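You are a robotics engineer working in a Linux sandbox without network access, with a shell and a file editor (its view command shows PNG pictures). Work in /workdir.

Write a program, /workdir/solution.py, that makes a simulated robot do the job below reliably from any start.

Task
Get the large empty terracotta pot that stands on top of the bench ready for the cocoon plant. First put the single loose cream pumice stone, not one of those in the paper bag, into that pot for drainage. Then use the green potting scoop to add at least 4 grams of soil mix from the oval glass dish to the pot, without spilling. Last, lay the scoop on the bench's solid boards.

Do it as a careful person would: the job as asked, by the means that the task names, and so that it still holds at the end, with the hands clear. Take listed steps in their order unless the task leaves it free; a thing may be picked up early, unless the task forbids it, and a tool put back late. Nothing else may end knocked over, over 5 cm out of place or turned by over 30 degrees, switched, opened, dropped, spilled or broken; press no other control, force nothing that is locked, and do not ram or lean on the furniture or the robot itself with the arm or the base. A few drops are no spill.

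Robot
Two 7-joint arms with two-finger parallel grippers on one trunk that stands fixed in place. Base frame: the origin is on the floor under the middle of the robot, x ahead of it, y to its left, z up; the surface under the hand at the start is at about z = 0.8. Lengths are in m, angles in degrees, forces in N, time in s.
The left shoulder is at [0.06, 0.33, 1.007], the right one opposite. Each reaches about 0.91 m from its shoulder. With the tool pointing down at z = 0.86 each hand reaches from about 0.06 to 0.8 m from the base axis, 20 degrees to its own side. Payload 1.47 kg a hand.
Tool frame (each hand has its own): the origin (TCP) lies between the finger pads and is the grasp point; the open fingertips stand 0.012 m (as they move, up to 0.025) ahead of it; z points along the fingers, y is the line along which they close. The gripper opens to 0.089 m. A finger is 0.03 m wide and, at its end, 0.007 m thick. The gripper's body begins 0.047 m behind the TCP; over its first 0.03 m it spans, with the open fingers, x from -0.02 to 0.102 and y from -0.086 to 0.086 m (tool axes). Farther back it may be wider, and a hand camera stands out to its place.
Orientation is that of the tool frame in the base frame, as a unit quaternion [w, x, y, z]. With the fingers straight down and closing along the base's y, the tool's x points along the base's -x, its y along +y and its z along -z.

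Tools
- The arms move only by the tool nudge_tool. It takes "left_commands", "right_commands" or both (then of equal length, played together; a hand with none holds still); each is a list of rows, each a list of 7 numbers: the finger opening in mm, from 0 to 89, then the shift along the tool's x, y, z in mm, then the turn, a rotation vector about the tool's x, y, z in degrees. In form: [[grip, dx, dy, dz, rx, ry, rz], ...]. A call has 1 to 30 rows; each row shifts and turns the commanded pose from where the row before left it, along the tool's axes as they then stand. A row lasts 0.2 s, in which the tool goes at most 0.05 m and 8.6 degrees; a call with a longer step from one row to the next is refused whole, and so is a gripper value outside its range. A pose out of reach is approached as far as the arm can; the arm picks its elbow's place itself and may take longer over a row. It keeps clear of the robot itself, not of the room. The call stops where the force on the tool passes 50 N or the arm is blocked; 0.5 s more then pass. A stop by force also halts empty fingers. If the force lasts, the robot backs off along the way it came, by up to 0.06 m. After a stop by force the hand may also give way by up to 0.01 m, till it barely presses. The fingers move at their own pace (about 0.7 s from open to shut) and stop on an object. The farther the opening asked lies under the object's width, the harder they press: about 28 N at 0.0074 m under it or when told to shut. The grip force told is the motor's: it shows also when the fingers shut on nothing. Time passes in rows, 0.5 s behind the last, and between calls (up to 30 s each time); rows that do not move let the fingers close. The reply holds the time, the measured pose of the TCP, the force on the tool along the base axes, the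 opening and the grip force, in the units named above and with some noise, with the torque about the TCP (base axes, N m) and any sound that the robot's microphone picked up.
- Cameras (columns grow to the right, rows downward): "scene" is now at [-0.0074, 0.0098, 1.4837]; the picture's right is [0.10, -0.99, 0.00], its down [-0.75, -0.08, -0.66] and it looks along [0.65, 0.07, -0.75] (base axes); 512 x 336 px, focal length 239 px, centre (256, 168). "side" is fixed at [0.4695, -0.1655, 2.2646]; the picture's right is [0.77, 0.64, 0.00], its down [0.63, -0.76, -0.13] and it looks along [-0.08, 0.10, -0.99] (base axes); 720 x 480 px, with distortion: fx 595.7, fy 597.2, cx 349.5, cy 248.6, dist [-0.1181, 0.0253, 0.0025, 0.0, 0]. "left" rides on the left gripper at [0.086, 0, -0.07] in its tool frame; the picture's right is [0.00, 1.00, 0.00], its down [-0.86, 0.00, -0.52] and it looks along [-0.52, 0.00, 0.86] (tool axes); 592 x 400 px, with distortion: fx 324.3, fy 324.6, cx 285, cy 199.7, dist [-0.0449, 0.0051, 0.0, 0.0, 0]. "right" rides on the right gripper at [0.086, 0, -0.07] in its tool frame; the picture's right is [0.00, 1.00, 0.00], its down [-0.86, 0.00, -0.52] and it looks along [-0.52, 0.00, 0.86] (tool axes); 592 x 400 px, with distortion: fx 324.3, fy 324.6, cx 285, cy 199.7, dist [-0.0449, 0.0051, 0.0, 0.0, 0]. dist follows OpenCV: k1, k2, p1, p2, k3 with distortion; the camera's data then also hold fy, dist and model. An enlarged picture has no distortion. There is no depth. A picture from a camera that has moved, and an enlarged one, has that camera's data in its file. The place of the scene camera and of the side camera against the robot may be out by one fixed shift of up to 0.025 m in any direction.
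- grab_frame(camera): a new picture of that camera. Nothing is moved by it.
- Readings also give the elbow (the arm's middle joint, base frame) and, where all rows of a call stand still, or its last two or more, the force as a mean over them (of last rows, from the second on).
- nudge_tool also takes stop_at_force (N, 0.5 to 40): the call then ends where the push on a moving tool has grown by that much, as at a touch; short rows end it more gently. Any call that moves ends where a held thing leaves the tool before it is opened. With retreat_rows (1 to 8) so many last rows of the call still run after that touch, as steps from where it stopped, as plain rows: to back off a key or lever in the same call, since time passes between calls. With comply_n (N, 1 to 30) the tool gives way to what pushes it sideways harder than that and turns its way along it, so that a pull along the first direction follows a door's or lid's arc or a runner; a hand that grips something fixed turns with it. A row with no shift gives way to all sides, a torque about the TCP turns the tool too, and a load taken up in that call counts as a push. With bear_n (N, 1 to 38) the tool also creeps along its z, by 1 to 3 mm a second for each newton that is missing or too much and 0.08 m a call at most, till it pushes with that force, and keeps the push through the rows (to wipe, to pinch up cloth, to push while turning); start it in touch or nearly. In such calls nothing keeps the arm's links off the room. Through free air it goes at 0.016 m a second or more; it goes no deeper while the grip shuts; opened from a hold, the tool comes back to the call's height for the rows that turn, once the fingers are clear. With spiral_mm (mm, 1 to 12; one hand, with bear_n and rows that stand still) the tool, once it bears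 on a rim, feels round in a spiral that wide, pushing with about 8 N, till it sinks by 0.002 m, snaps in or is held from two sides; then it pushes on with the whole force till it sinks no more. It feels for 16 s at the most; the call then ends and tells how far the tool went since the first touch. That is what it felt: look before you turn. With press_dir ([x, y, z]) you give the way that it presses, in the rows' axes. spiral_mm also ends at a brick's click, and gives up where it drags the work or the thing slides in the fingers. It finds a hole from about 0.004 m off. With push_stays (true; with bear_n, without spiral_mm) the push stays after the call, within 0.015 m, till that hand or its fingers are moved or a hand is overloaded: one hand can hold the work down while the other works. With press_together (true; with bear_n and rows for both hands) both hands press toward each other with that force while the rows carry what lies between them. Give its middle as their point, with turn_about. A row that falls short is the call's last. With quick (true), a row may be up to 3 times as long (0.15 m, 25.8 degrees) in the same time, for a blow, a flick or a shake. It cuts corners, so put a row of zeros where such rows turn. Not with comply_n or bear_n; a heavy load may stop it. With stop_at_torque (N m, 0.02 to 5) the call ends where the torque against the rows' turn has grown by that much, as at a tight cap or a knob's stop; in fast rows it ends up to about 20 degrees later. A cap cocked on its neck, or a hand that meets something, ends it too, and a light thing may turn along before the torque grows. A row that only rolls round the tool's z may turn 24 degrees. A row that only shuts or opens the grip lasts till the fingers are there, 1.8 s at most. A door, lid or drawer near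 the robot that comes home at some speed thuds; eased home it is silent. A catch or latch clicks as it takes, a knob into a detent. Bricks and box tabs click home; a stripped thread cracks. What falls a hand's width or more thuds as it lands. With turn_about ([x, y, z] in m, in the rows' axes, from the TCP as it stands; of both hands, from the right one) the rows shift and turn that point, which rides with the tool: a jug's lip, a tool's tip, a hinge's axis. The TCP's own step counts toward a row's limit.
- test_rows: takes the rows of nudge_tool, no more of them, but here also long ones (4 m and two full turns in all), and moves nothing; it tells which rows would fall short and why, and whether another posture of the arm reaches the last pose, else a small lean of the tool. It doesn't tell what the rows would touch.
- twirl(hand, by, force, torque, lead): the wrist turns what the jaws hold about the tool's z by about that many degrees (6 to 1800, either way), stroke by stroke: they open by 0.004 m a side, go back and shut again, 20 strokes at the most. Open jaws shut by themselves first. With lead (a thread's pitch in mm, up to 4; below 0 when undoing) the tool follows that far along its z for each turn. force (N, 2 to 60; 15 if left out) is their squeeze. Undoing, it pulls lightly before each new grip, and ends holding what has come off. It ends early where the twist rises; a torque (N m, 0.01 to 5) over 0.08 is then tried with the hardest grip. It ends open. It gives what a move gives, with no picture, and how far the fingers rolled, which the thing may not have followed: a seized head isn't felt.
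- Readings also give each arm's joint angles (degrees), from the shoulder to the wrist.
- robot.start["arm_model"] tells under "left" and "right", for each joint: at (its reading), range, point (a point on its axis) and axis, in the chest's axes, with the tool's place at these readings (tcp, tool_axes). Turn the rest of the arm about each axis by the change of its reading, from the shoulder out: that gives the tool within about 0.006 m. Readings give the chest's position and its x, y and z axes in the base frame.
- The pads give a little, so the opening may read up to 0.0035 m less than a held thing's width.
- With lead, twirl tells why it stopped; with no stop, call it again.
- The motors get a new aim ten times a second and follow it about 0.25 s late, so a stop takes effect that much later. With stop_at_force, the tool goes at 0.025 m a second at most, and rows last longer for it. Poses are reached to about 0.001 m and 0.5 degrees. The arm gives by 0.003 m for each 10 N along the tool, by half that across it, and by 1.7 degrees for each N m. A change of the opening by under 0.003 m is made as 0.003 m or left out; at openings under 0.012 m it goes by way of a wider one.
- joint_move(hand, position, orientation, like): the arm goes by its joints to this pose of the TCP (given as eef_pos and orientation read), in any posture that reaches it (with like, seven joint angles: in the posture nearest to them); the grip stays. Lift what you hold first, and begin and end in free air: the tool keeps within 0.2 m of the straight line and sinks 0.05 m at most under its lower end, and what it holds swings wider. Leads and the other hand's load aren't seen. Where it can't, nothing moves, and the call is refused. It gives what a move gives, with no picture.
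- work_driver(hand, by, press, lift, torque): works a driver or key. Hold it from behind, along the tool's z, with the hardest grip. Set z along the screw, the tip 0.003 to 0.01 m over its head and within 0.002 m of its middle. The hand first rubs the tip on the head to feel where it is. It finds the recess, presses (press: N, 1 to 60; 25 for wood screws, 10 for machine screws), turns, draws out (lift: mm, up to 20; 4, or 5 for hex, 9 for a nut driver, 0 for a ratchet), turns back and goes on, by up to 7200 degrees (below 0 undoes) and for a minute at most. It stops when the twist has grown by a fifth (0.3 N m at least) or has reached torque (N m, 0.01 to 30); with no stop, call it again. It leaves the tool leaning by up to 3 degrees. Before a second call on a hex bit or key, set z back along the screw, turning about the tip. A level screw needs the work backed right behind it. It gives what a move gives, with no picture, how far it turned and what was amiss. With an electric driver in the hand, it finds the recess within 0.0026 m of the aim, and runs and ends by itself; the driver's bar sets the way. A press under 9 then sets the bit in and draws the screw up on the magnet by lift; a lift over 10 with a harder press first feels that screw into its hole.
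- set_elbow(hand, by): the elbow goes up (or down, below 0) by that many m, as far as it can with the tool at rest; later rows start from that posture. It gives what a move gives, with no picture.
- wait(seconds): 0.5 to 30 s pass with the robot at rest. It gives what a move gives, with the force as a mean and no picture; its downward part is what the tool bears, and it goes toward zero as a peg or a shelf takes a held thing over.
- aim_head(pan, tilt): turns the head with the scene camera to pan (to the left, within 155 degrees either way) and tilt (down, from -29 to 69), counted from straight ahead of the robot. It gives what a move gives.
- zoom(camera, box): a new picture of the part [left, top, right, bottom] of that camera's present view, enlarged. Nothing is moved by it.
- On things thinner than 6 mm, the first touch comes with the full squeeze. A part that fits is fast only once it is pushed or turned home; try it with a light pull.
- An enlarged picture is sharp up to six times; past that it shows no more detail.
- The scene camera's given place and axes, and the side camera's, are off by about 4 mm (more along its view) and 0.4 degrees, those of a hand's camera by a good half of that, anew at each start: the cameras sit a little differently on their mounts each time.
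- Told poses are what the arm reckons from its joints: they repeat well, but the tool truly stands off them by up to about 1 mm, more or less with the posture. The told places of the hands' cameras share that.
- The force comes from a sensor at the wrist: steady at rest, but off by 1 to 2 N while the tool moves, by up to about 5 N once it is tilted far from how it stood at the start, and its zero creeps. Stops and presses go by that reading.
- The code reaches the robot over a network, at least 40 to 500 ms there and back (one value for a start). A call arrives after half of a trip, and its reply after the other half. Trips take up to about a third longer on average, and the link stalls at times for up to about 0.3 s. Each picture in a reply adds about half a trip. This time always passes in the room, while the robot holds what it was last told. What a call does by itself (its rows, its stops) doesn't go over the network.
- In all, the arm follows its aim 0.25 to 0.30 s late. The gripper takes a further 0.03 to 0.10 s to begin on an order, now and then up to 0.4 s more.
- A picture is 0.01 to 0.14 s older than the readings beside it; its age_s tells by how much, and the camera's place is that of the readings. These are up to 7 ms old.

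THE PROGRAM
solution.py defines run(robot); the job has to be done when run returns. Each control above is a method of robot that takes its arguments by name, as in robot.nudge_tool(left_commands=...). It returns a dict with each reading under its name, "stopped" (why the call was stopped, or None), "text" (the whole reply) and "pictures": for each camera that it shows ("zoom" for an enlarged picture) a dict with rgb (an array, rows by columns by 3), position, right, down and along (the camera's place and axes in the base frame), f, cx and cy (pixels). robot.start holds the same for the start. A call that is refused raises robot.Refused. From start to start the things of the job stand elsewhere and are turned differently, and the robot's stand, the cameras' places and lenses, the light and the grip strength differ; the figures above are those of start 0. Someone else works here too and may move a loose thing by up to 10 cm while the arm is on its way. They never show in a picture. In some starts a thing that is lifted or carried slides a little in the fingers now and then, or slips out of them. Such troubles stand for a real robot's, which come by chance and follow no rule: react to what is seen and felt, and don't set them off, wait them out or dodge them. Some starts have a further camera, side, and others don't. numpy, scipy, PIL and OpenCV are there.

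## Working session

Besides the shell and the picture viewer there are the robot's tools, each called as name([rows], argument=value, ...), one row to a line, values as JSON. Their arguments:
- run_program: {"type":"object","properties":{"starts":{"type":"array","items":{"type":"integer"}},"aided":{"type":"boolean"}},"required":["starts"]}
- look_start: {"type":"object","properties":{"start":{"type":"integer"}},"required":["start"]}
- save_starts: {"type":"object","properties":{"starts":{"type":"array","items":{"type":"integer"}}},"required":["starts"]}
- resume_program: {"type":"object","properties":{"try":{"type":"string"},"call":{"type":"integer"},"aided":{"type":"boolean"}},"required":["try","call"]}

Start 0 reads:
time_s: 0.0
left_eef_pos: [0.3852, 0.0717, 1.1917]
left_orientation: [-0.001, 0.0, 1.0, 0.001]
left_force: [0.0, 0.0, 0.0]
left_moment: [0.0, 0.0, 0.0]
left_width: 0.0888
left_grasp_force: 0.0
left_joint angles: [30.3, -7.3, 7.2, 87.4, 0.9, 99.9, -142.4]
left_elbow: [0.069, 0.317, 1.304]
right_eef_pos: [0.3066, -0.2434, 1.1818]
right_orientation: [0.0, 0.0, 1.0, 0.0]
right_force: [0.0, 0.0, 0.0]
right_moment: [0.0, 0.0, 0.0]
right_width: 0.0888
right_grasp_force: 0.0
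right_joint angles: [66.7, -42.6, -24.0, 111.9, -16.8, 107.5, -136.6]
right_elbow: [0.0149, -0.4881, 1.255]
chest position: [0.0002, 0.0002, 1.0069]
chest axes: [[1.0, 0.0, 0.0], [0.0, 1.0, 0.0], [0.0, 0.0, 1.0]]
head pan, tilt: [5.9, 49.0]
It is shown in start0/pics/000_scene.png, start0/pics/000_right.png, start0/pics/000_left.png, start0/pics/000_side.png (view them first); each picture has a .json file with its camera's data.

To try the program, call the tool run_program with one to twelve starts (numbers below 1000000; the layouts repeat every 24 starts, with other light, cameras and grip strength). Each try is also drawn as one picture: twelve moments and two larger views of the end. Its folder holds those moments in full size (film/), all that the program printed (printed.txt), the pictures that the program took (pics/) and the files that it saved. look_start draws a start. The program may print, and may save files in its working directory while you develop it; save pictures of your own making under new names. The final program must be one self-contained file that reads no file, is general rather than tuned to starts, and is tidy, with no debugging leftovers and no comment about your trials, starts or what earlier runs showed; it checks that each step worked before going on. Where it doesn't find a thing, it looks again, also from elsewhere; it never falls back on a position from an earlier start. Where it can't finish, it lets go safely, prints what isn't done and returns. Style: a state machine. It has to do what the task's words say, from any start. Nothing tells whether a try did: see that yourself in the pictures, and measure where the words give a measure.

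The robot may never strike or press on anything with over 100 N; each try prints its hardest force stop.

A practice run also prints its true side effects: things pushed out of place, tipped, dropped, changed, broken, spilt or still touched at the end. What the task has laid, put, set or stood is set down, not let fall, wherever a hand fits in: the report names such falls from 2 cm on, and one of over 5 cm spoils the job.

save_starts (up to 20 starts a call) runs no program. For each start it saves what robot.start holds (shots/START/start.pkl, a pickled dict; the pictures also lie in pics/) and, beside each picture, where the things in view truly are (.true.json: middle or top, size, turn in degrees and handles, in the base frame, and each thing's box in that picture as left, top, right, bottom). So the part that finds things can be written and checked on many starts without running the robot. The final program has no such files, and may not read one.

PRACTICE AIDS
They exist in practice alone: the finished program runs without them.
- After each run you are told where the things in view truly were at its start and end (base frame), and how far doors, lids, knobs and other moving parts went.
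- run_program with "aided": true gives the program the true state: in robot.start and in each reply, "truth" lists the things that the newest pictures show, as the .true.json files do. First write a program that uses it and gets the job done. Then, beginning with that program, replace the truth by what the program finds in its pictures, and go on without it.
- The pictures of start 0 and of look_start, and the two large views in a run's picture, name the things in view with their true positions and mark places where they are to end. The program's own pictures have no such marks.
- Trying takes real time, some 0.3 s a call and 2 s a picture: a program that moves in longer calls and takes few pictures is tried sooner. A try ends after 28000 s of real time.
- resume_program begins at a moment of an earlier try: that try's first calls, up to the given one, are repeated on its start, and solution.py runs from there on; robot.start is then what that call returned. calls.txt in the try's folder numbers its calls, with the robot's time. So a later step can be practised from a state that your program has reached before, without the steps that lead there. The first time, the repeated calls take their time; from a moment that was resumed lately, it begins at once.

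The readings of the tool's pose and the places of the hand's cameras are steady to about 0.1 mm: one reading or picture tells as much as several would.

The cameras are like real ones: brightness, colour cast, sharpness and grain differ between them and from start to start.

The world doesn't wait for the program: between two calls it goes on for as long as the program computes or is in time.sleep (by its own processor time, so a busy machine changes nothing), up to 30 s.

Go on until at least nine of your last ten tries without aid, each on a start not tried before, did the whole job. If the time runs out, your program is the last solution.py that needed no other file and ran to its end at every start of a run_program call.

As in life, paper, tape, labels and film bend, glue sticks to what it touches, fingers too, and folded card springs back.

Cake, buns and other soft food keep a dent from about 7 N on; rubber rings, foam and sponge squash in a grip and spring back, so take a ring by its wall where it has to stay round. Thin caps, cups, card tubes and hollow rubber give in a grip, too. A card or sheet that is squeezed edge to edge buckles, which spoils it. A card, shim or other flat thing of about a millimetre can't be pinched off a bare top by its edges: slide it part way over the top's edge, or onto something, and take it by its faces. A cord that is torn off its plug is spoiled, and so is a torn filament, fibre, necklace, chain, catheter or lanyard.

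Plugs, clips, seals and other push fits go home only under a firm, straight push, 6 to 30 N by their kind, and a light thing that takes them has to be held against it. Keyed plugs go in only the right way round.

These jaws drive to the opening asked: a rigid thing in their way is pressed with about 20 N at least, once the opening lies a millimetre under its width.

```bash
cd /workdir; ls -laR . | head -50; cat start0/pics/*.json; nproc; free -g; python3 -c "import cv2, scipy, numpy; print(cv2.__version__, scipy.__version__, numpy.__version__)"; pip list 2>/dev/null
```

```text
.:
total 16
drwxr-xr-x  4 agent agent 4096 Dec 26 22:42 .
drwxr-xr-x 22 root  root  4096 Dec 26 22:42 ..
drwxr-xr-x  2 agent agent 4096 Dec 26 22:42 pics
drwxr-xr-x  3 agent agent 4096 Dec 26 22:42 start0

./pics:
total 8
drwxr-xr-x 2 agent agent 4096 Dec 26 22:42 .
drwxr-xr-x 4 agent agent 4096 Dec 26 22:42 ..

./start0:
total 12
drwxr-xr-x 3 agent agent 4096 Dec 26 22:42 .
drwxr-xr-x 4 agent agent 4096 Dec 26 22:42 ..
drwxr-xr-x 2 agent agent 4096 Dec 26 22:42 pics

./start0/pics:
total 1528
drwxr-xr-x 2 agent agent   4096 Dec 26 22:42 .
drwxr-xr-x 3 agent agent   4096 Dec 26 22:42 ..
-rw-r--r-- 1 agent agent    269 Jan  1  1970 000_left.json
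-rw-r--r-- 1 agent agent 353745 Jan  1  1970 000_left.png
-rw-r--r-- 1 agent agent    269 Jan  1  1970 000_right.json
-rw-r--r-- 1 agent agent 370914 Jan  1  1970 000_right.png
-rw-r--r-- 1 agent agent    198 Jan  1  1970 000_scene.json
-rw-r--r-- 1 agent agent 298539 Jan  1  1970 000_scene.png
-rw-r--r-- 1 agent agent    271 Jan  1  1970 000_side.json
-rw-r--r-- 1 agent agent 511144 Jan  1  1970 000_side.png
{"position": [0.3005, 0.0717, 1.2621], "right": [0.0009, 1.0, -0.0003], "down": [0.8571, -0.0006, 0.5151], "along": [0.5151, -0.0006, -0.8571], "f": 324.3, "cx": 285.0, "cy": 199.7, "fy": 324.6, "dist": [-0.0449, 0.0051, 0.0, 0.0, 0], "model": "radial", "age_s": 0.032}{"position": [0.2216, -0.2439, 1.2524], "right": [0.0004, 1.0, -0.0017], "down": [0.8571, 0.0006, 0.5153], "along": [0.5153, -0.0017, -0.8571], "f": 324.3, "cx": 285.0, "cy": 199.7, "fy": 324.6, "dist": [-0.0449, 0.0051, 0.0, 0.0, 0], "model": "radial", "age_s": 0.033}{"position": [-0.0074, 0.0098, 1.4837], "right": [0.1032, -0.9947, 0.0], "down": [-0.7505, -0.0779, -0.6563], "along": [0.6528, 0.0677, -0.7545], "f": 238.7, "cx": 256.0, "cy": 168.0, "age_s": 0.05}{"position": [0.4695, -0.1655, 2.2646], "right": [0.7693, 0.6389, 0.0], "down": [0.6338, -0.7631, -0.1264], "along": [-0.0808, 0.0972, -0.992], "f": 595.7, "cx": 349.5, "cy": 248.6, "fy": 597.2, "dist": [-0.1181, 0.0253, 0.0025, 0.0, 0], "model": "radial", "age_s": 0.08}2
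               total        used        free      shared  buff/cache   available
Mem:               3           0           3           0           0           3
Swap:              0           0           0
4.12.0 1.16.1 2.3.5
```

View /workdir/start0/pics/000_scene.png

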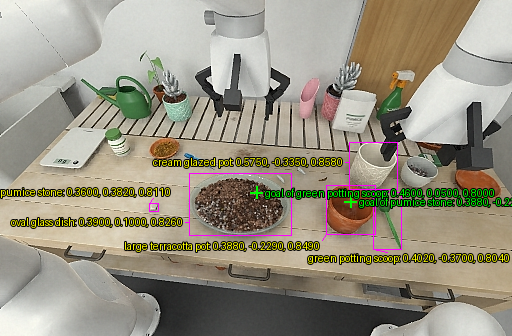

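View /workdir/start0/pics/000_side.png

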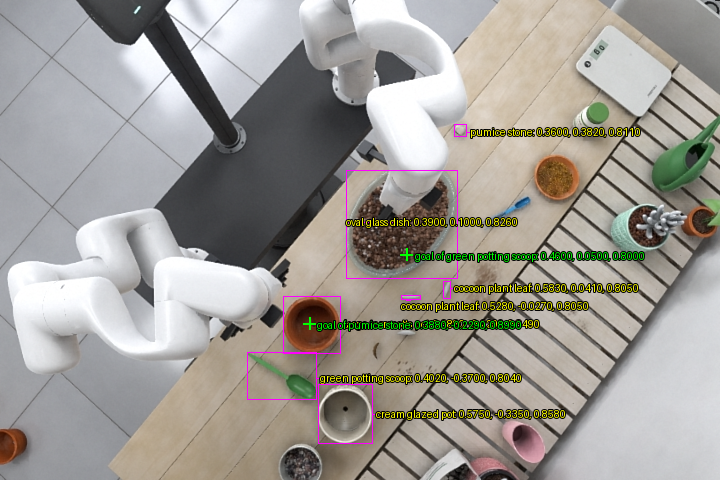

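View /workdir/start0/pics/000_left.png

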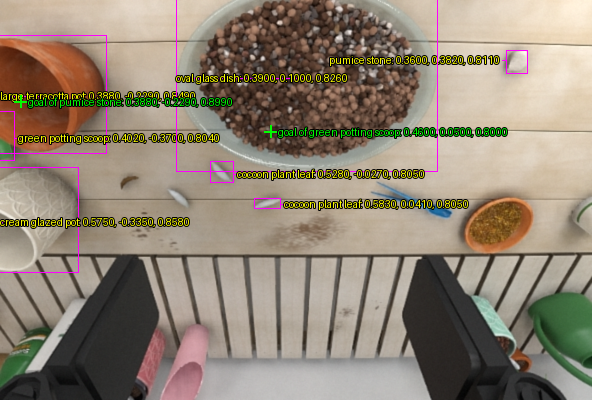

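View /workdir/start0/pics/000_right.png

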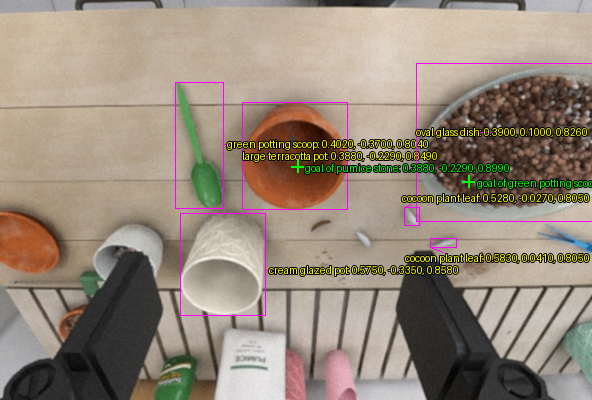

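save_starts(starts=[0,1,2,3,4,5,6,7,8,9,10,11,12,13,14,15,16,17,18,19])

```text
shots/0: start.pkl, pics/000_scene.true.json, pics/000_right.true.json, pics/000_left.true.json, pics/000_side.true.json
shots/1: start.pkl, pics/000_scene.true.json, pics/000_right.true.json, pics/000_left.true.json, pics/000_side.true.json
shots/2: start.pkl, pics/000_scene.true.json, pics/000_right.true.json, pics/000_left.true.json, pics/000_side.true.json
shots/3: start.pkl, pics/000_scene.true.json, pics/000_right.true.json, pics/000_left.true.json, pics/000_side.true.json
shots/4: start.pkl, pics/000_scene.true.json, pics/000_right.true.json, pics/000_left.true.json, pics/000_side.true.json
shots/5: start.pkl, pics/000_scene.true.json, pics/000_right.true.json, pics/000_left.true.json, pics/000_side.true.json
shots/6: start.pkl, pics/000_scene.true.json, pics/000_right.true.json, pics/000_left.true.json, pics/000_side.true.json
shots/7: start.pkl, pics/000_scene.true.json, pics/000_right.true.json, pics/000_left.true.json, pics/000_side.true.json
shots/8: start.pkl, pics/000_scene.true.json, pics/000_right.true.json, pics/000_left.true.json, pics/000_side.true.json
shots/9: start.pkl, pics/000_scene.true.json, pics/000_right.true.json, pics/000_left.true.json, pics/000_side.true.json
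shots/10: start.pkl, pics/000_scene.true.json, pics/000_right.true.json, pics/000_left.true.json, pics/000_side.true.json
shots/11: start.pkl, pics/000_scene.true.json, pics/000_right.true.json, pics/000_left.true.json, pics/000_side.true.json
shots/12: start.pkl, pics/000_scene.true.json, pics/000_right.true.json, pics/000_left.true.json, pics/000_side.true.json
shots/13: start.pkl, pics/000_scene.true.json, pics/000_right.true.json, pics/000_left.true.json, pics/000_side.true.json
shots/14: start.pkl, pics/000_scene.true.json, pics/000_right.true.json, pics/000_left.true.json, pics/000_side.true.json
shots/15: start.pkl, pics/000_scene.true.json, pics/000_right.true.json, pics/000_left.true.json, pics/000_side.true.json
shots/16: start.pkl, pics/000_scene.true.json, pics/000_right.true.json, pics/000_left.true.json, pics/000_side.true.json
shots/17: start.pkl, pics/000_scene.true.json, pics/000_right.true.json, pics/000_left.true.json, pics/000_side.true.json
shots/18: start.pkl, pics/000_scene.true.json, pics/000_right.true.json, pics/000_left.true.json, pics/000_side.true.json
shots/19: start.pkl, pics/000_scene.true.json, pics/000_right.true.json, pics/000_left.true.json, pics/000_side.true.json
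```

save_starts(starts=[20,21,22,23])

```text
shots/20: start.pkl, pics/000_scene.true.json, pics/000_right.true.json, pics/000_left.true.json, pics/000_side.true.json
shots/21: start.pkl, pics/000_scene.true.json, pics/000_right.true.json, pics/000_left.true.json, pics/000_side.true.json
shots/22: start.pkl, pics/000_scene.true.json, pics/000_right.true.json, pics/000_left.true.json, pics/000_side.true.json
shots/23: start.pkl, pics/000_scene.true.json, pics/000_right.true.json, pics/000_left.true.json, pics/000_side.true.json
```

```bash
cd /workdir; ls shots/0 shots/0/pics; cat shots/0/pics/000_scene.true.json; echo; cat shots/0/pics/000_side.true.json; echo; python3 -c "
import pickle
s=pickle.load(open('shots/0/start.pkl','rb'))
for k,v in s.items():
    if k=='pictures':
        for c,p in v.items(): print(c,{a:(b.shape if a=='rgb' else b) for a,b in p.items()})
    else: print(k,repr(v))
"
```

```text
shots/0:
pics
start.pkl

shots/0/pics:
000_left.json
000_left.png
000_left.true.json
000_right.json
000_right.png
000_right.true.json
000_scene.json
000_scene.png
000_scene.true.json
000_side.json
000_side.png
000_side.true.json
{"time_s": 0.0, "things": [{"name": "pumice stone", "centre": [0.36, 0.382, 0.811], "size": [0.026, 0.027, 0.023], "yaw": -6.0, "tilt": 27, "foot_top_z": [0.792, 0.829], "box": [149, 203, 158, 211]}, {"name": "large terracotta pot", "centre": [0.388, -0.229, 0.849], "size": [0.128, 0.125, 0.098], "yaw": -116.0, "tilt": 0, "foot_top_z": [0.8, 0.898], "box": [326, 185, 375, 234]}, {"name": "green potting scoop", "centre": [0.402, -0.37, 0.804], "size": [0.19, 0.042, 0.016], "yaw": 9.0, "tilt": 5, "foot_top_z": [0.788, 0.821], "box": [373, 192, 401, 249]}, {"name": "oval glass dish", "centre": [0.39, 0.1, 0.826], "size": [0.319, 0.224, 0.052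], "yaw": -90.0, "tilt": 0, "foot_top_z": [0.8, 0.852], "box": [189, 173, 291, 235]}, {"name": "potting bench", "top": [0.46, 0.05, 0.8], "size": [1.68, 0.45], "yaw": -90.0}, {"name": "cocoon plant leaf", "centre": [0.528, -0.027, 0.805], "size": [0.047, 0.01, 0.012], "yaw": 40.0, "tilt": 30, "foot_top_z": [0.797, 0.813]}, {"name": "cocoon plant leaf", "centre": [0.583, 0.041, 0.805], "size": [0.047, 0.01, 0.012], "yaw": -70.0, "tilt": 30, "foot_top_z": [0.797, 0.813]}, {"name": "cream glazed pot", "centre": [0.575, -0.335, 0.858], "size": [0.121, 0.119, 0.117], "yaw": -90.0, "tilt": 0, "foot_top_z": [0.8, 0.917], "box": [349, 142, 397, 189]}]}
{"time_s": 0.0, "things": [{"name": "pumice stone", "centre": [0.36, 0.382, 0.811], "size": [0.026, 0.027, 0.023], "yaw": -6.0, "tilt": 27, "foot_top_z": [0.792, 0.829], "box": [454, 124, 466, 136]}, {"name": "large terracotta pot", "centre": [0.388, -0.229, 0.849], "size": [0.128, 0.125, 0.098], "yaw": -116.0, "tilt": 0, "foot_top_z": [0.8, 0.898], "box": [283, 296, 340, 353]}, {"name": "green potting scoop", "centre": [0.402, -0.37, 0.804], "size": [0.19, 0.042, 0.016], "yaw": 9.0, "tilt": 5, "foot_top_z": [0.788, 0.821], "box": [247, 352, 316, 399]}, {"name": "oval glass dish", "centre": [0.39, 0.1, 0.826], "size": [0.319, 0.224, 0.052], "yaw": -90.0, "tilt": 0, "foot_top_z": [0.8, 0.852], "box": [346, 170, 457, 278]}, {"name": "potting bench", "top": [0.46, 0.05, 0.8], "size": [1.68, 0.45], "yaw": -90.0}, {"name": "cocoon plant leaf", "centre": [0.528, -0.027, 0.805], "size": [0.047, 0.01, 0.012], "yaw": 40.0, "tilt": 30, "foot_top_z": [0.797, 0.813], "box": [401, 295, 420, 299]}, {"name": "cocoon plant leaf", "centre": [0.583, 0.041, 0.805], "size": [0.047, 0.01, 0.012], "yaw": -70.0, "tilt": 30, "foot_top_z": [0.797, 0.813],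 "box": [443, 281, 450, 298]}, {"name": "cream glazed pot", "centre": [0.575, -0.335, 0.858], "size": [0.121, 0.119, 0.117], "yaw": -90.0, "tilt": 0, "foot_top_z": [0.8, 0.917], "box": [318, 384, 372, 443]}]}
stopped None
text 'time_s: 0.0\nleft_eef_pos: [0.3852, 0.0717, 1.1917]\nleft_orientation: [-0.001, 0.0, 1.0, 0.001]\nleft_force: [0.0, 0.0, 0.0]\nleft_moment: [0.0, 0.0, 0.0]\nleft_width: 0.0888\nleft_grasp_force: 0.0\nleft_joint angles: [30.3, -7.3, 7.2, 87.4, 0.9, 99.9, -142.4]\nleft_elbow: [0.069, 0.317, 1.304]\nright_eef_pos: [0.3066, -0.2434, 1.1818]\nright_orientation: [0.0, 0.0, 1.0, 0.0]\nright_force: [0.0, 0.0, 0.0]\nright_moment: [0.0, 0.0, 0.0]\nright_width: 0.0888\nright_grasp_force: 0.0\nright_joint angles: [66.7, -42.6, -24.0, 111.9, -16.8, 107.5, -136.6]\nright_elbow: [0.0149, -0.4881, 1.255]\nchest position: [0.0002, 0.0002, 1.0069]\nchest axes: [[1.0, 0.0, 0.0], [0.0, 1.0, 0.0], [0.0, 0.0, 1.0]]\nhead pan, tilt: [5.9, 49.0]'
time_s 0.0
left_eef_pos [0.3852, 0.0717, 1.1917]
left_orientation [-0.001, 0.0, 1.0, 0.001]
left_force [0.0, 0.0, 0.0]
left_moment [0.0, 0.0, 0.0]
left_width 0.0888
left_grasp_force 0.0
left_joint angles [30.3, -7.3, 7.2, 87.4, 0.9, 99.9, -142.4]
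left_elbow [0.069, 0.317, 1.304]
right_eef_pos [0.3066, -0.2434, 1.1818]
right_orientation [0.0, 0.0, 1.0, 0.0]
right_force [0.0, 0.0, 0.0]
right_moment [0.0, 0.0, 0.0]
right_width 0.0888
right_grasp_force 0.0
right_joint angles [66.7, -42.6, -24.0, 111.9, -16.8, 107.5, -136.6]
right_elbow [0.0149, -0.4881, 1.255]
chest position [0.0002, 0.0002, 1.0069]
chest axes [[1.0, 0.0, 0.0], [0.0, 1.0, 0.0], [0.0, 0.0, 1.0]]
head pan, tilt [5.9, 49.0]
scene {'position': array([-0.0074,  0.0098,  1.4837]), 'right': array([ 0.1032, -0.9947,  0.    ]), 'down': array([-0.7505, -0.0779, -0.6563]), 'along': array([ 0.6528,  0.0677, -0.7545]), 'f': 238.7, 'cx': 256.0, 'cy': 168.0, 'age_s': 0.05, 'rgb': (336, 512, 3)}
right {'position': array([ 0.2216, -0.2439,  1.2524]), 'right': array([ 4.0e-04,  1.0e+00, -1.7e-03]), 'down': array([8.571e-01, 6.000e-04, 5.153e-01]), 'along': array([ 0.5153, -0.0017, -0.8571]), 'f': 324.3, 'cx': 285.0, 'cy': 199.7, 'fy': 324.6, 'dist': array([-0.0449,  0.0051,  0.    ,  0.    ,  0.    ]), 'model': 'radial', 'age_s': 0.033, 'rgb': (400, 592, 3)}
left {'position': array([0.3005, 0.0717, 1.2621]), 'right': array([ 9.e-04,  1.e+00, -3.e-04]), 'down': array([ 8.571e-01, -6.000e-04,  5.151e-01]), 'along': array([ 5.151e-01, -6.000e-04, -8.571e-01]), 'f': 324.3, 'cx': 285.0, 'cy': 199.7, 'fy': 324.6, 'dist': array([-0.0449,  0.0051,  0.    ,  0.    ,  0.    ]), 'model': 'radial', 'age_s': 0.032, 'rgb': (400, 592, 3)}
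side {'position': array([ 0.4695, -0.1655,  2.2646]), 'right': array([0.7693, 0.6389, 0.    ]), 'down': array([ 0.6338, -0.7631, -0.1264]), 'along': array([-0.0808,  0.0972, -0.992 ]), 'f': 595.7, 'cx': 349.5, 'cy': 248.6, 'fy': 597.2, 'dist': array([-0.1181,  0.0253,  0.0025,  0.    ,  0.    ]), 'model': 'radial', 'age_s': 0.08, 'rgb': (480, 720, 3)}
arm_model {'left': {'at': [30.34, -7.28, 7.21, 87.45, 0.92, 99.85, -142.38], 'range': [[-175.0, 175.0], [-116.0, 118.0], [-175.0, 175.0], [-3.0, 181.0], [-175.0, 175.0], [-95.0, 178.0], [-175.0, 175.0]], 'point': [[0.06, 0.33, 0.0], [0.06, 0.33, 0.0], [0.028, 0.3487, 0.2906], [0.0692, 0.317, 0.2972], [0.3253, 0.1178, 0.4317], [0.3253, 0.1178, 0.4317], [0.3854, 0.0715, 0.3346]], 'axis': [[0.0, 0.0, -1.0], [0.5051, 0.8631, 0.0], [0.1093, -0.064, -0.9919], [0.6085, 0.7934, 0.0159], [-0.7803, 0.6019, -0.1697], [0.6108, 0.7918, 0.0001], [0.001, -0.0009, 1.0]], 'slides': [False, False, False, False, False, False, False], 'tcp': [0.3852, 0.0717, 0.1848], 'tool_axes': [[-1.0, 0.0005, 0.001], [0.0005, 1.0, 0.0009], [-0.001, 0.0009, -1.0]]}, 'right': {'at': [66.68, -42.64, -24.01, 111.88, -16.77, 107.5, -136.64], 'range': [[-175.0, 175.0], [-116.0, 118.0], [-175.0, 175.0], [-3.0, 181.0], [-175.0, 175.0], [-95.0, 178.0], [-175.0, 175.0]], 'point': [[0.06, -0.33, 0.0], [0.06, -0.33, 0.0], [-0.0186, -0.5123, 0.2156], [0.015, -0.4883, 0.248], [0.2517, -0.2955, 0.4216], [0.2517, -0.2955, 0.4216], [0.3069, -0.2434, 0.3245]], 'axis': [[0.0, 0.0, 1.0], [-0.9183, 0.3958, 0.0], [-0.2681, -0.622, 0.7357], [-0.7204, 0.6364, 0.2756], [0.6935, 0.655, 0.3001], [-0.6868, 0.7269, 0.0003], [-0.0006, -0.0002, -1.0]], 'slides': [False, False, False, False, False, False, False], 'tcp': [0.3068, -0.2434, 0.1747], 'tool_axes': [[-1.0, -0.0002, 0.0006], [-0.0002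, 1.0, -0.0002], [-0.0006, -0.0002, -1.0]]}}
```

```bash
cd /workdir; mkdir -p dev; cat > dev/common.py <<'E'
import pickle, json, glob, numpy as np, cv2
def load(s):
    st=pickle.load(open(f'/workdir/shots/{s}/start.pkl','rb'))
    tr={}
    for f in glob.glob(f'/workdir/shots/{s}/pics/*.true.json'):
        for t in json.load(open(f))['things']:
            tr.setdefault(t['name'],t)
    return st,tr
def montage(ims,cols,path):
    h=max(i.shape[0] for i in ims); w=max(i.shape[1] for i in ims)
    rows=(len(ims)+cols-1)//cols
    M=np.zeros((rows*h,cols*w,3),np.uint8)
    for k,i in enumerate(ims):
        r,c=divmod(k,cols); M[r*h:r*h+i.shape[0],c*w:c*w+i.shape[1]]=i
    cv2.imwrite(path,M[:,:,::-1])
E
cd dev; python3 -c "
from common import *
for s in range(24):
    st,tr=load(s)
    print(s,list(st['pictures']),st['head pan, tilt'],st['chest position'],st['left_eef_pos'],st['right_eef_pos'], st['left_orientation'], st['pictures']['scene']['position'],st['pictures']['scene']['f'],st['pictures']['left']['f'])
    for n in ['pumice stone','large terracotta pot','green potting scoop','oval glass dish','potting bench','cream glazed pot']:
        t=tr.get(n)
        if t: print('    ',n,t.get('centre',t.get('top')),t['size'],t['yaw'],t.get('tilt'))
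    print('     others',[n for n in tr if n not in ['pumice stone','large terracotta pot','green potting scoop','oval glass dish','potting bench','cream glazed pot']])
for k in range(4):
    ims=[]
    for s in range(6*k,6*k+6):
        st,tr=load(s); i=cv2.resize(st['pictures']['scene']['rgb'],None,fx=1.5,fy=1.5,interpolation=cv2.INTER_CUBIC); cv2.putText(i,str(s),(10,30),0,1,(255,0,0),2); ims.append(i)
    montage(ims,2,f'm{k}.png')
"
```

```text
0 ['scene', 'right', 'left', 'side'] [5.9, 49.0] [0.0002, 0.0002, 1.0069] [0.3852, 0.0717, 1.1917] [0.3066, -0.2434, 1.1818] [-0.001, 0.0, 1.0, 0.001] [-0.0074  0.0098  1.4837] 238.7 324.3
     pumice stone [0.36, 0.382, 0.811] [0.026, 0.027, 0.023] -6.0 27
     large terracotta pot [0.388, -0.229, 0.849] [0.128, 0.125, 0.098] -116.0 0
     green potting scoop [0.402, -0.37, 0.804] [0.19, 0.042, 0.016] 9.0 5
     oval glass dish [0.39, 0.1, 0.826] [0.319, 0.224, 0.052] -90.0 0
     potting bench [0.46, 0.05, 0.8] [1.68, 0.45] -90.0 None
     cream glazed pot [0.575, -0.335, 0.858] [0.121, 0.119, 0.117] -90.0 0
     others ['cocoon plant leaf']
1 ['scene', 'right', 'left', 'side'] [-0.7, 67.8] [0.0001, 0.0, 1.0069] [0.3873, 0.0582, 1.2143] [0.3419, -0.3116, 1.149] [0.0, 0.0, 1.0, 0.0] [-3.5000e-02 -8.0000e-04  1.4568e+00] 198.3 324.3
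     pumice stone [0.357, 0.313, 0.811] [0.026, 0.027, 0.023] -39.0 27
     large terracotta pot [0.408, -0.222, 0.849] [0.128, 0.125, 0.098] 143.0 0
     green potting scoop [0.343, -0.392, 0.804] [0.19, 0.042, 0.016] -148.0 5
     oval glass dish [0.361, 0.105, 0.826] [0.319, 0.224, 0.052] -88.0 0
     potting bench [0.46, 0.05, 0.8] [1.68, 0.45] -90.0 None
     cream glazed pot [0.575, -0.335, 0.858] [0.121, 0.119, 0.117] -90.0 0
     others ['shrivelled leaf', 'pebble cup', 'cocoon plant leaf']
2 ['scene', 'right', 'left', 'side'] [-8.1, 58.9] [-0.0001, 0.0001, 1.0071] [0.3869, 0.061, 1.1917] [0.3058, -0.2448, 1.1735] [0.0, 0.0, 1.0, 0.0] [-0.0214 -0.0115  1.4684] 227.1 324.3
     pumice stone [0.346, 0.275, 0.811] [0.026, 0.027, 0.023] -63.0 27
     large terracotta pot [0.45, -0.2, 0.849] [0.128, 0.125, 0.098] -90.0 0
     green potting scoop [0.341, -0.435, 0.804] [0.19, 0.042, 0.016] -72.0 5
     oval glass dish [0.44, 0.05, 0.826] [0.319, 0.224, 0.052] -90.0 0
     potting bench [0.51, 0.0, 0.8] [1.68, 0.45] -90.0 None
     others []
3 ['scene', 'right', 'left', 'side'] [-0.2, 58.0] [-0.0, -0.0002, 1.0068] [0.3802, 0.0942, 1.2155] [0.3471, -0.1808, 1.1092] [0.0, 0.0, 1.0, 0.0] [-1.9200e-02 -3.0000e-04  1.4696e+00] 210.5 324.3
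     pumice stone [0.517, 0.529, 0.811] [0.026, 0.027, 0.023] -99.0 27
     large terracotta pot [0.371, -0.214, 0.849] [0.128, 0.125, 0.098] 37.0 0
     green potting scoop [0.425, -0.437, 0.804] [0.19, 0.042, 0.016] 32.0 5
     oval glass dish [0.44, 0.1, 0.826] [0.319, 0.224, 0.052] -90.0 0
     potting bench [0.51, 0.05, 0.8] [1.68, 0.45] -90.0 None
     cream glazed pot [0.625, -0.335, 0.858] [0.121, 0.119, 0.117] -90.0 0
     others ['shrivelled leaf', 'cocoon plant leaf']
4 ['scene', 'right', 'left', 'side'] [-2.3, 62.5] [-0.0002, 0.0001, 1.007] [0.3707, 0.1272, 1.1223] [0.3587, -0.1584, 1.1221] [0.0, 0.0, 1.0, 0.001] [-0.0263 -0.0031  1.4634] 212.9 324.3
     pumice stone [0.514, 0.363, 0.811] [0.026, 0.027, 0.023] 177.0 27
     large terracotta pot [0.418, -0.123, 0.849] [0.128, 0.125, 0.098] -176.0 0
     green potting scoop [0.348, -0.296, 0.804] [0.19, 0.042, 0.016] 154.0 5
     oval glass dish [0.398, 0.137, 0.826] [0.319, 0.224, 0.052] -90.0 0
     potting bench [0.51, 0.05, 0.8] [1.68, 0.45] -90.0 None
     cream glazed pot [0.625, -0.335, 0.858] [0.121, 0.119, 0.117] -90.0 0
     others ['shrivelled leaf', 'cocoon plant leaf', 'sprung prong of the tweezer spoon', 'tool drawer', 'tweezer spoon']
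5 ['scene', 'right', 'left', 'side'] [-9.4, 68.8] [0.0, 0.0, 1.0069] [0.3729, 0.1193, 1.1912] [0.3421, -0.1898, 1.1129] [0.001, 0.0, 1.0, 0.0] [-0.0375 -0.0107  1.4557] 258.8 324.3
     pumice stone [0.286, 0.346, 0.811] [0.026, 0.027, 0.023] 179.0 27
     large terracotta pot [0.359, -0.159, 0.849] [0.128, 0.125, 0.098] 82.0 0
     green potting scoop [0.329, -0.382, 0.804] [0.19, 0.042, 0.016] 8.0 5
     oval glass dish [0.324, 0.122, 0.826] [0.319, 0.224, 0.052] -104.0 0
     potting bench [0.46, 0.05, 0.8] [1.68, 0.45] -90.0 None
     cream glazed pot [0.575, -0.335, 0.858] [0.121, 0.119, 0.117] -90.0 0
     others ['shrivelled leaf', 'cocoon plant leaf']
6 ['scene', 'right', 'left', 'side'] [3.0, 59.6] [-0.0001, 0.0, 1.0071] [0.3792, 0.1005, 1.1217] [0.3295, -0.212, 1.2013] [0.0, 0.0, 1.0, -0.001] [-0.0217  0.0042  1.4674] 248.0 324.3
     pumice stone [0.468, 0.358, 0.811] [0.026, 0.027, 0.023] 89.0 27
     large terracotta pot [0.471, -0.194, 0.849] [0.128, 0.125, 0.098] -80.0 0
     green potting scoop [0.395, -0.336, 0.804] [0.19, 0.042, 0.016] -19.0 5
     oval glass dish [0.369, 0.105, 0.826] [0.319, 0.224, 0.052] -80.0 0
     potting bench [0.51, 0.05, 0.8] [1.68, 0.45] -90.0 None
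     others ['cocoon plant leaf', 'sprung prong of the tweezer spoon', 'tool drawer']
7 ['scene', 'right', 'left', 'side'] [-11.0, 51.6] [0.0002, -0.0002, 1.0069] [0.373, 0.1194, 1.1603] [0.3199, -0.2255, 1.2116] [0.0, 0.0, 1.0, -0.001] [-0.0119 -0.0174  1.4794] 256.5 324.3
     pumice stone [0.336, 0.402, 0.811] [0.026, 0.027, 0.023] -177.0 27
     large terracotta pot [0.387, -0.175, 0.849] [0.128, 0.125, 0.098] 113.0 0
     green potting scoop [0.453, -0.373, 0.804] [0.19, 0.042, 0.016] 50.0 5
     oval glass dish [0.44, 0.15, 0.826] [0.319, 0.224, 0.052] -90.0 0
     potting bench [0.51, 0.1, 0.8] [1.68, 0.45] -90.0 None
     others ['cocoon plant leaf']
8 ['scene', 'right', 'left', 'side'] [-3.2, 53.1] [0.0001, 0.0001, 1.0071] [0.374, 0.1167, 1.1105] [0.3518, -0.1736, 1.1099] [0.0, 0.0, 1.0, 0.001] [-0.0124 -0.005   1.477 ] 201.9 324.3
     pumice stone [0.534, 0.436, 0.811] [0.026, 0.027, 0.023] 17.0 27
     large terracotta pot [0.4, -0.15, 0.849] [0.128, 0.125, 0.098] -90.0 0
     green potting scoop [0.4, -0.41, 0.804] [0.19, 0.042, 0.016] -135.0 5
     oval glass dish [0.368, 0.12, 0.826] [0.319, 0.224, 0.052] 86.0 0
     potting bench [0.46, 0.05, 0.8] [1.68, 0.45] -90.0 None
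     cream glazed pot [0.575, -0.335, 0.858] [0.121, 0.119, 0.117] -90.0 0
     others ['shrivelled leaf', 'cocoon plant leaf', 'sprung prong of the tweezer spoon', 'tool drawer', 'tweezer spoon']
9 ['scene', 'right', 'left', 'side'] [12.4, 51.7] [-0.0, -0.0001, 1.0072] [0.3841, 0.0755, 1.1511] [0.3307, -0.21, 1.1561] [-0.001, 0.0, 1.0, 0.0] [-0.0124  0.0197  1.4794] 194.3 324.3
     pumice stone [0.534, 0.181, 0.811] [0.026, 0.027, 0.023] 48.0 27
     large terracotta pot [0.339, -0.145, 0.849] [0.128, 0.125, 0.098] 70.0 0
     green potting scoop [0.318, -0.29, 0.804] [0.19, 0.042, 0.016] -179.0 5
     oval glass dish [0.319, 0.122, 0.826] [0.319, 0.224, 0.052] 97.0 0
     potting bench [0.46, 0.05, 0.8] [1.68, 0.45] -90.0 None
     cream glazed pot [0.575, -0.335, 0.858] [0.121, 0.119, 0.117] -90.0 0
     others ['cocoon plant leaf', 'shrivelled leaf', 'sprung prong of the tweezer spoon', 'tool drawer']
10 ['scene', 'right', 'left', 'side'] [-9.4, 53.5] [-0.0001, -0.0002, 1.0071] [0.3855, 0.0686, 1.1277] [0.3322, -0.2075, 1.2153] [0.0, 0.0, 1.0, 0.0] [-0.0139 -0.0146  1.4765] 226.2 324.3
     pumice stone [0.52, 0.449, 0.811] [0.026, 0.027, 0.023] -158.0 27
     large terracotta pot [0.423, -0.209, 0.849] [0.128, 0.125, 0.098] 23.0 0
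     green potting scoop [0.332, -0.459, 0.804] [0.19, 0.042, 0.016] -97.0 5
     oval glass dish [0.39, 0.05, 0.826] [0.319, 0.224, 0.052] -90.0 0
     potting bench [0.46, 0.0, 0.8] [1.68, 0.45] -90.0 None
     others ['cocoon plant leaf', 'sprung prong of the tweezer spoon', 'tweezer spoon', 'tool drawer']
11 ['scene', 'right', 'left', 'side'] [-19.1, 60.9] [0.0, 0.0001, 1.007] [0.3836, 0.0786, 1.1147] [0.3048, -0.2462, 1.1826] [0.0, 0.001, 1.0, 0.0] [-0.0279 -0.0256  1.4657] 237.6 324.3
     pumice stone [0.512, 0.251, 0.811] [0.026, 0.027, 0.023] -129.0 27
     large terracotta pot [0.364, -0.155, 0.849] [0.128, 0.125, 0.098] 37.0 0
     green potting scoop [0.297, -0.418, 0.804] [0.19, 0.042, 0.016] 106.0 5
     oval glass dish [0.352, 0.081, 0.826] [0.319, 0.224, 0.052] -180.0 0
     potting bench [0.46, 0.0, 0.8] [1.68, 0.45] -90.0 None
     others ['cocoon plant leaf', 'sprung prong of the tweezer spoon', 'tweezer spoon', 'tool drawer', 'shrivelled leaf']
12 ['scene', 'right', 'left', 'side'] [-11.3, 67.2] [0.0002, 0.0, 1.0069] [0.348, 0.1793, 1.1488] [0.3548, -0.1655, 1.1489] [0.0, 0.0, 1.0, 0.0] [-0.0352 -0.0133  1.4576] 233.7 324.3
     pumice stone [0.409, 0.459, 0.811] [0.026, 0.027, 0.023] 68.0 27
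     large terracotta pot [0.4, -0.1, 0.849] [0.128, 0.125, 0.098] -90.0 0
     green potting scoop [0.454, -0.341, 0.804] [0.19, 0.042, 0.016] 82.0 5
     oval glass dish [0.39, 0.15, 0.826] [0.319, 0.224, 0.052] -90.0 0
     potting bench [0.46, 0.1, 0.8] [1.68, 0.45] -90.0 None
     cream glazed pot [0.575, -0.285, 0.858] [0.121, 0.119, 0.117] -90.0 0
     others ['shrivelled leaf', 'cocoon plant leaf', 'sprung prong of the tweezer spoon']
13 ['scene', 'right', 'left', 'side'] [-16.1, 51.9] [0.0, -0.0001, 1.0071] [0.3804, 0.0935, 1.2085] [0.3463, -0.182, 1.1873] [-0.001, 0.001, 1.0, 0.002] [-0.0142 -0.0253  1.479 ] 205.4 324.3
     pumice stone [0.453, 0.336, 0.811] [0.026, 0.027, 0.023] 171.0 27
     large terracotta pot [0.339, -0.154, 0.849] [0.128, 0.125, 0.098] -16.0 0
     green potting scoop [0.353, -0.384, 0.804] [0.19, 0.042, 0.016] 108.0 5
     oval glass dish [0.39, 0.1, 0.826] [0.319, 0.224, 0.052] -90.0 0
     potting bench [0.46, 0.05, 0.8] [1.68, 0.45] -90.0 None
     cream glazed pot [0.575, -0.335, 0.858] [0.121, 0.119, 0.117] -90.0 0
     others ['shrivelled leaf', 'cocoon plant leaf']
14 ['scene', 'right', 'left', 'side'] [-14.2, 58.4] [0.0001, 0.0001, 1.0071] [0.3728, 0.1197, 1.1727] [0.3439, -0.1868, 1.1922] [0.0, 0.002, 1.0, 0.0] [-0.0224 -0.0202  1.4691] 200.7 324.3
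     pumice stone [0.295, 0.269, 0.811] [0.026, 0.027, 0.023] -150.0 27
     large terracotta pot [0.467, -0.144, 0.849] [0.128, 0.125, 0.098] -172.0 0
     green potting scoop [0.333, -0.361, 0.804] [0.19, 0.042, 0.016] 126.0 5
     oval glass dish [0.44, 0.1, 0.826] [0.319, 0.224, 0.052] -90.0 0
     potting bench [0.51, 0.05, 0.8] [1.68, 0.45] -90.0 None
     others ['cocoon plant leaf']
15 ['scene', 'right', 'left', 'side'] [-4.4, 65.5] [-0.0001, -0.0001, 1.007] [0.3174, 0.0449, 1.1525] [0.3273, -0.2146, 1.1713] [0.0, 0.0, 1.0, 0.0] [-0.0312 -0.0055  1.4596] 234.2 324.3
     pumice stone [0.344, 0.489, 0.811] [0.026, 0.027, 0.023] 114.0 27
     large terracotta pot [0.367, -0.191, 0.849] [0.128, 0.125, 0.098] -164.0 0
     green potting scoop [0.377, -0.441, 0.804] [0.19, 0.042, 0.016] 141.0 5
     oval glass dish [0.39, 0.1, 0.826] [0.319, 0.224, 0.052] -90.0 0
     potting bench [0.46, 0.05, 0.8] [1.68, 0.45] -90.0 None
     cream glazed pot [0.575, -0.335, 0.858] [0.121, 0.119, 0.117] -90.0 0
     others ['cocoon plant leaf', 'shrivelled leaf']
16 ['scene', 'right', 'left', 'side'] [-13.2, 63.4] [-0.0001, 0.0001, 1.007] [0.3693, 0.1297, 1.1765] [0.3386, -0.1968, 1.2003] [0.0, 0.0, 1.0, 0.0] [-0.0296 -0.017   1.4622] 229.3 324.3
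     pumice stone [0.569, 0.399, 0.811] [0.026, 0.027, 0.023] -92.0 27
     large terracotta pot [0.375, -0.146, 0.849] [0.128, 0.125, 0.098] 30.0 0
     green potting scoop [0.396, -0.35, 0.804] [0.19, 0.042, 0.016] 40.0 5
     oval glass dish [0.44, 0.15, 0.826] [0.319, 0.224, 0.052] -90.0 0
     potting bench [0.51, 0.1, 0.8] [1.68, 0.45] -90.0 None
     others ['cocoon plant leaf']
17 ['scene', 'right', 'left', 'side'] [-7.7, 68.4] [0.0003, 0.0, 1.0069] [0.3507, 0.1733, 1.1804] [0.3645, -0.143, 1.1676] [0.0, 0.0, 1.0, -0.001] [-0.0366 -0.0089  1.4561] 235.3 324.3
     pumice stone [0.237, 0.481, 0.811] [0.026, 0.027, 0.023] 87.0 27
     large terracotta pot [0.34, -0.113, 0.849] [0.128, 0.125, 0.098] 61.0 0
     green potting scoop [0.456, -0.363, 0.804] [0.19, 0.042, 0.016] -78.0 5
     oval glass dish [0.39, 0.15, 0.826] [0.319, 0.224, 0.052] -90.0 0
     potting bench [0.46, 0.1, 0.8] [1.68, 0.45] -90.0 None
     cream glazed pot [0.575, -0.285, 0.858] [0.121, 0.119, 0.117] -90.0 0
     others ['shrivelled leaf', 'cocoon plant leaf']
18 ['scene', 'right', 'left', 'side'] [-0.3, 60.8] [-0.0, -0.0, 1.007] [0.3728, 0.1198, 1.1521] [0.3229, -0.2216, 1.1369] [0.0, 0.0, 1.0, 0.0] [-2.3500e-02 -4.0000e-04  1.4658e+00] 246.1 324.3
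     pumice stone [0.512, 0.345, 0.811] [0.026, 0.027, 0.023] 18.0 27
     large terracotta pot [0.312, -0.162, 0.849] [0.128, 0.125, 0.098] 148.0 0
     green potting scoop [0.421, -0.35, 0.804] [0.19, 0.042, 0.016] -53.0 5
     oval glass dish [0.39, 0.1, 0.826] [0.319, 0.224, 0.052] -90.0 0
     potting bench [0.46, 0.05, 0.8] [1.68, 0.45] -90.0 None
     cream glazed pot [0.575, -0.335, 0.858] [0.121, 0.119, 0.117] -90.0 0
     others ['shrivelled leaf', 'cocoon plant leaf', 'sprung prong of the tweezer spoon', 'tweezer spoon']
19 ['scene', 'right', 'left', 'side'] [1.6, 50.9] [0.0001, 0.0001, 1.0068] [0.3826, 0.0807, 1.1394] [0.32, -0.2258, 1.1551] [0.0, 0.002, 1.0, 0.001] [-0.0094  0.0026  1.4805] 207.6 324.3
     pumice stone [0.259, 0.318, 0.811] [0.026, 0.027, 0.023] 108.0 27
     large terracotta pot [0.431, -0.169, 0.849] [0.128, 0.125, 0.098] -178.0 0
     green potting scoop [0.414, -0.433, 0.804] [0.19, 0.042, 0.016] 106.0 5
     oval glass dish [0.346, 0.112, 0.826] [0.319, 0.224, 0.052] 101.0 0
     potting bench [0.46, 0.05, 0.8] [1.68, 0.45] -90.0 None
     cream glazed pot [0.575, -0.335, 0.858] [0.121, 0.119, 0.117] -90.0 0
     others ['cocoon plant leaf', 'shrivelled leaf', 'sprung prong of the tweezer spoon', 'tool drawer', 'tweezer spoon']
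20 ['scene', 'right', 'left', 'side'] [9.7, 59.6] [0.0, -0.0, 1.0071] [0.3751, 0.1126, 1.1702] [0.3501, -0.1753, 1.1213] [0.0, 0.0, 1.0, 0.0] [-0.0227  0.0136  1.4675] 235.5 324.3
     pumice stone [0.292, 0.507, 0.811] [0.026, 0.027, 0.023] 119.0 27
     large terracotta pot [0.295, -0.152, 0.849] [0.128, 0.125, 0.098] 178.0 0
     green potting scoop [0.344, -0.291, 0.804] [0.19, 0.042, 0.016] -12.0 5
     oval glass dish [0.39, 0.1, 0.826] [0.319, 0.224, 0.052] -90.0 0
     potting bench [0.46, 0.05, 0.8] [1.68, 0.45] -90.0 None
     cream glazed pot [0.575, -0.335, 0.858] [0.121, 0.119, 0.117] -90.0 0
     others ['shrivelled leaf', 'cocoon plant leaf', 'sprung prong of the tweezer spoon']
21 ['scene', 'right', 'left', 'side'] [2.0, 52.6] [0.0001, -0.0001, 1.0069] [0.3796, 0.0925, 1.1726] [0.3472, -0.1804, 1.1138] [-0.001, 0.002, 1.0, 0.001] [-0.0117  0.0031  1.4778] 232.6 324.3
     pumice stone [0.301, 0.503, 0.811] [0.026, 0.027, 0.023] 88.0 27
     large terracotta pot [0.409, -0.197, 0.849] [0.128, 0.125, 0.098] 39.0 0
     green potting scoop [0.286, -0.397, 0.804] [0.19, 0.042, 0.016] 57.0 5
     oval glass dish [0.353, 0.151, 0.826] [0.319, 0.224, 0.052] -93.0 0
     potting bench [0.46, 0.05, 0.8] [1.68, 0.45] -90.0 None
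     cream glazed pot [0.575, -0.335, 0.858] [0.121, 0.119, 0.117] -90.0 0
     others ['shrivelled leaf', 'cocoon plant leaf', 'sprung prong of the tweezer spoon']
22 ['scene', 'right', 'left', 'side'] [-5.3, 54.1] [-0.0, -0.0, 1.0069] [0.3625, 0.1481, 1.2061] [0.3356, -0.2017, 1.1159] [0.0, 0.0, 1.0, 0.0] [-0.0141 -0.0082  1.4755] 216.9 324.3
     pumice stone [0.521, 0.513, 0.811] [0.026, 0.027, 0.023] 36.0 27
     large terracotta pot [0.4, -0.15, 0.849] [0.128, 0.125, 0.098] -90.0 0
     green potting scoop [0.321, -0.328, 0.804] [0.19, 0.042, 0.016] -20.0 5
     oval glass dish [0.39, 0.1, 0.826] [0.319, 0.224, 0.052] -90.0 0
     potting bench [0.46, 0.05, 0.8] [1.68, 0.45] -90.0 None
     cream glazed pot [0.575, -0.335, 0.858] [0.121, 0.119, 0.117] -90.0 0
     others ['shrivelled leaf', 'cocoon plant leaf']
23 ['scene', 'right', 'left', 'side'] [-1.5, 64.3] [0.0, -0.0001, 1.007] [0.377, 0.1066, 1.1671] [0.3304, -0.2103, 1.1294] [0.0, 0.002, 1.0, 0.0] [-0.0291 -0.0019  1.4611] 219.5 324.3
     pumice stone [0.463, 0.383, 0.811] [0.026, 0.027, 0.023] 78.0 27
     large terracotta pot [0.361, -0.157, 0.849] [0.128, 0.125, 0.098] 166.0 0
     green potting scoop [0.346, -0.367, 0.804] [0.19, 0.042, 0.016] 33.0 5
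     oval glass dish [0.44, 0.1, 0.826] [0.319, 0.224, 0.052] -90.0 0
     potting bench [0.51, 0.05, 0.8] [1.68, 0.45] -90.0 None
     cream glazed pot [0.625, -0.335, 0.858] [0.121, 0.119, 0.117] -90.0 0
     others ['shrivelled leaf', 'cocoon plant leaf']
```

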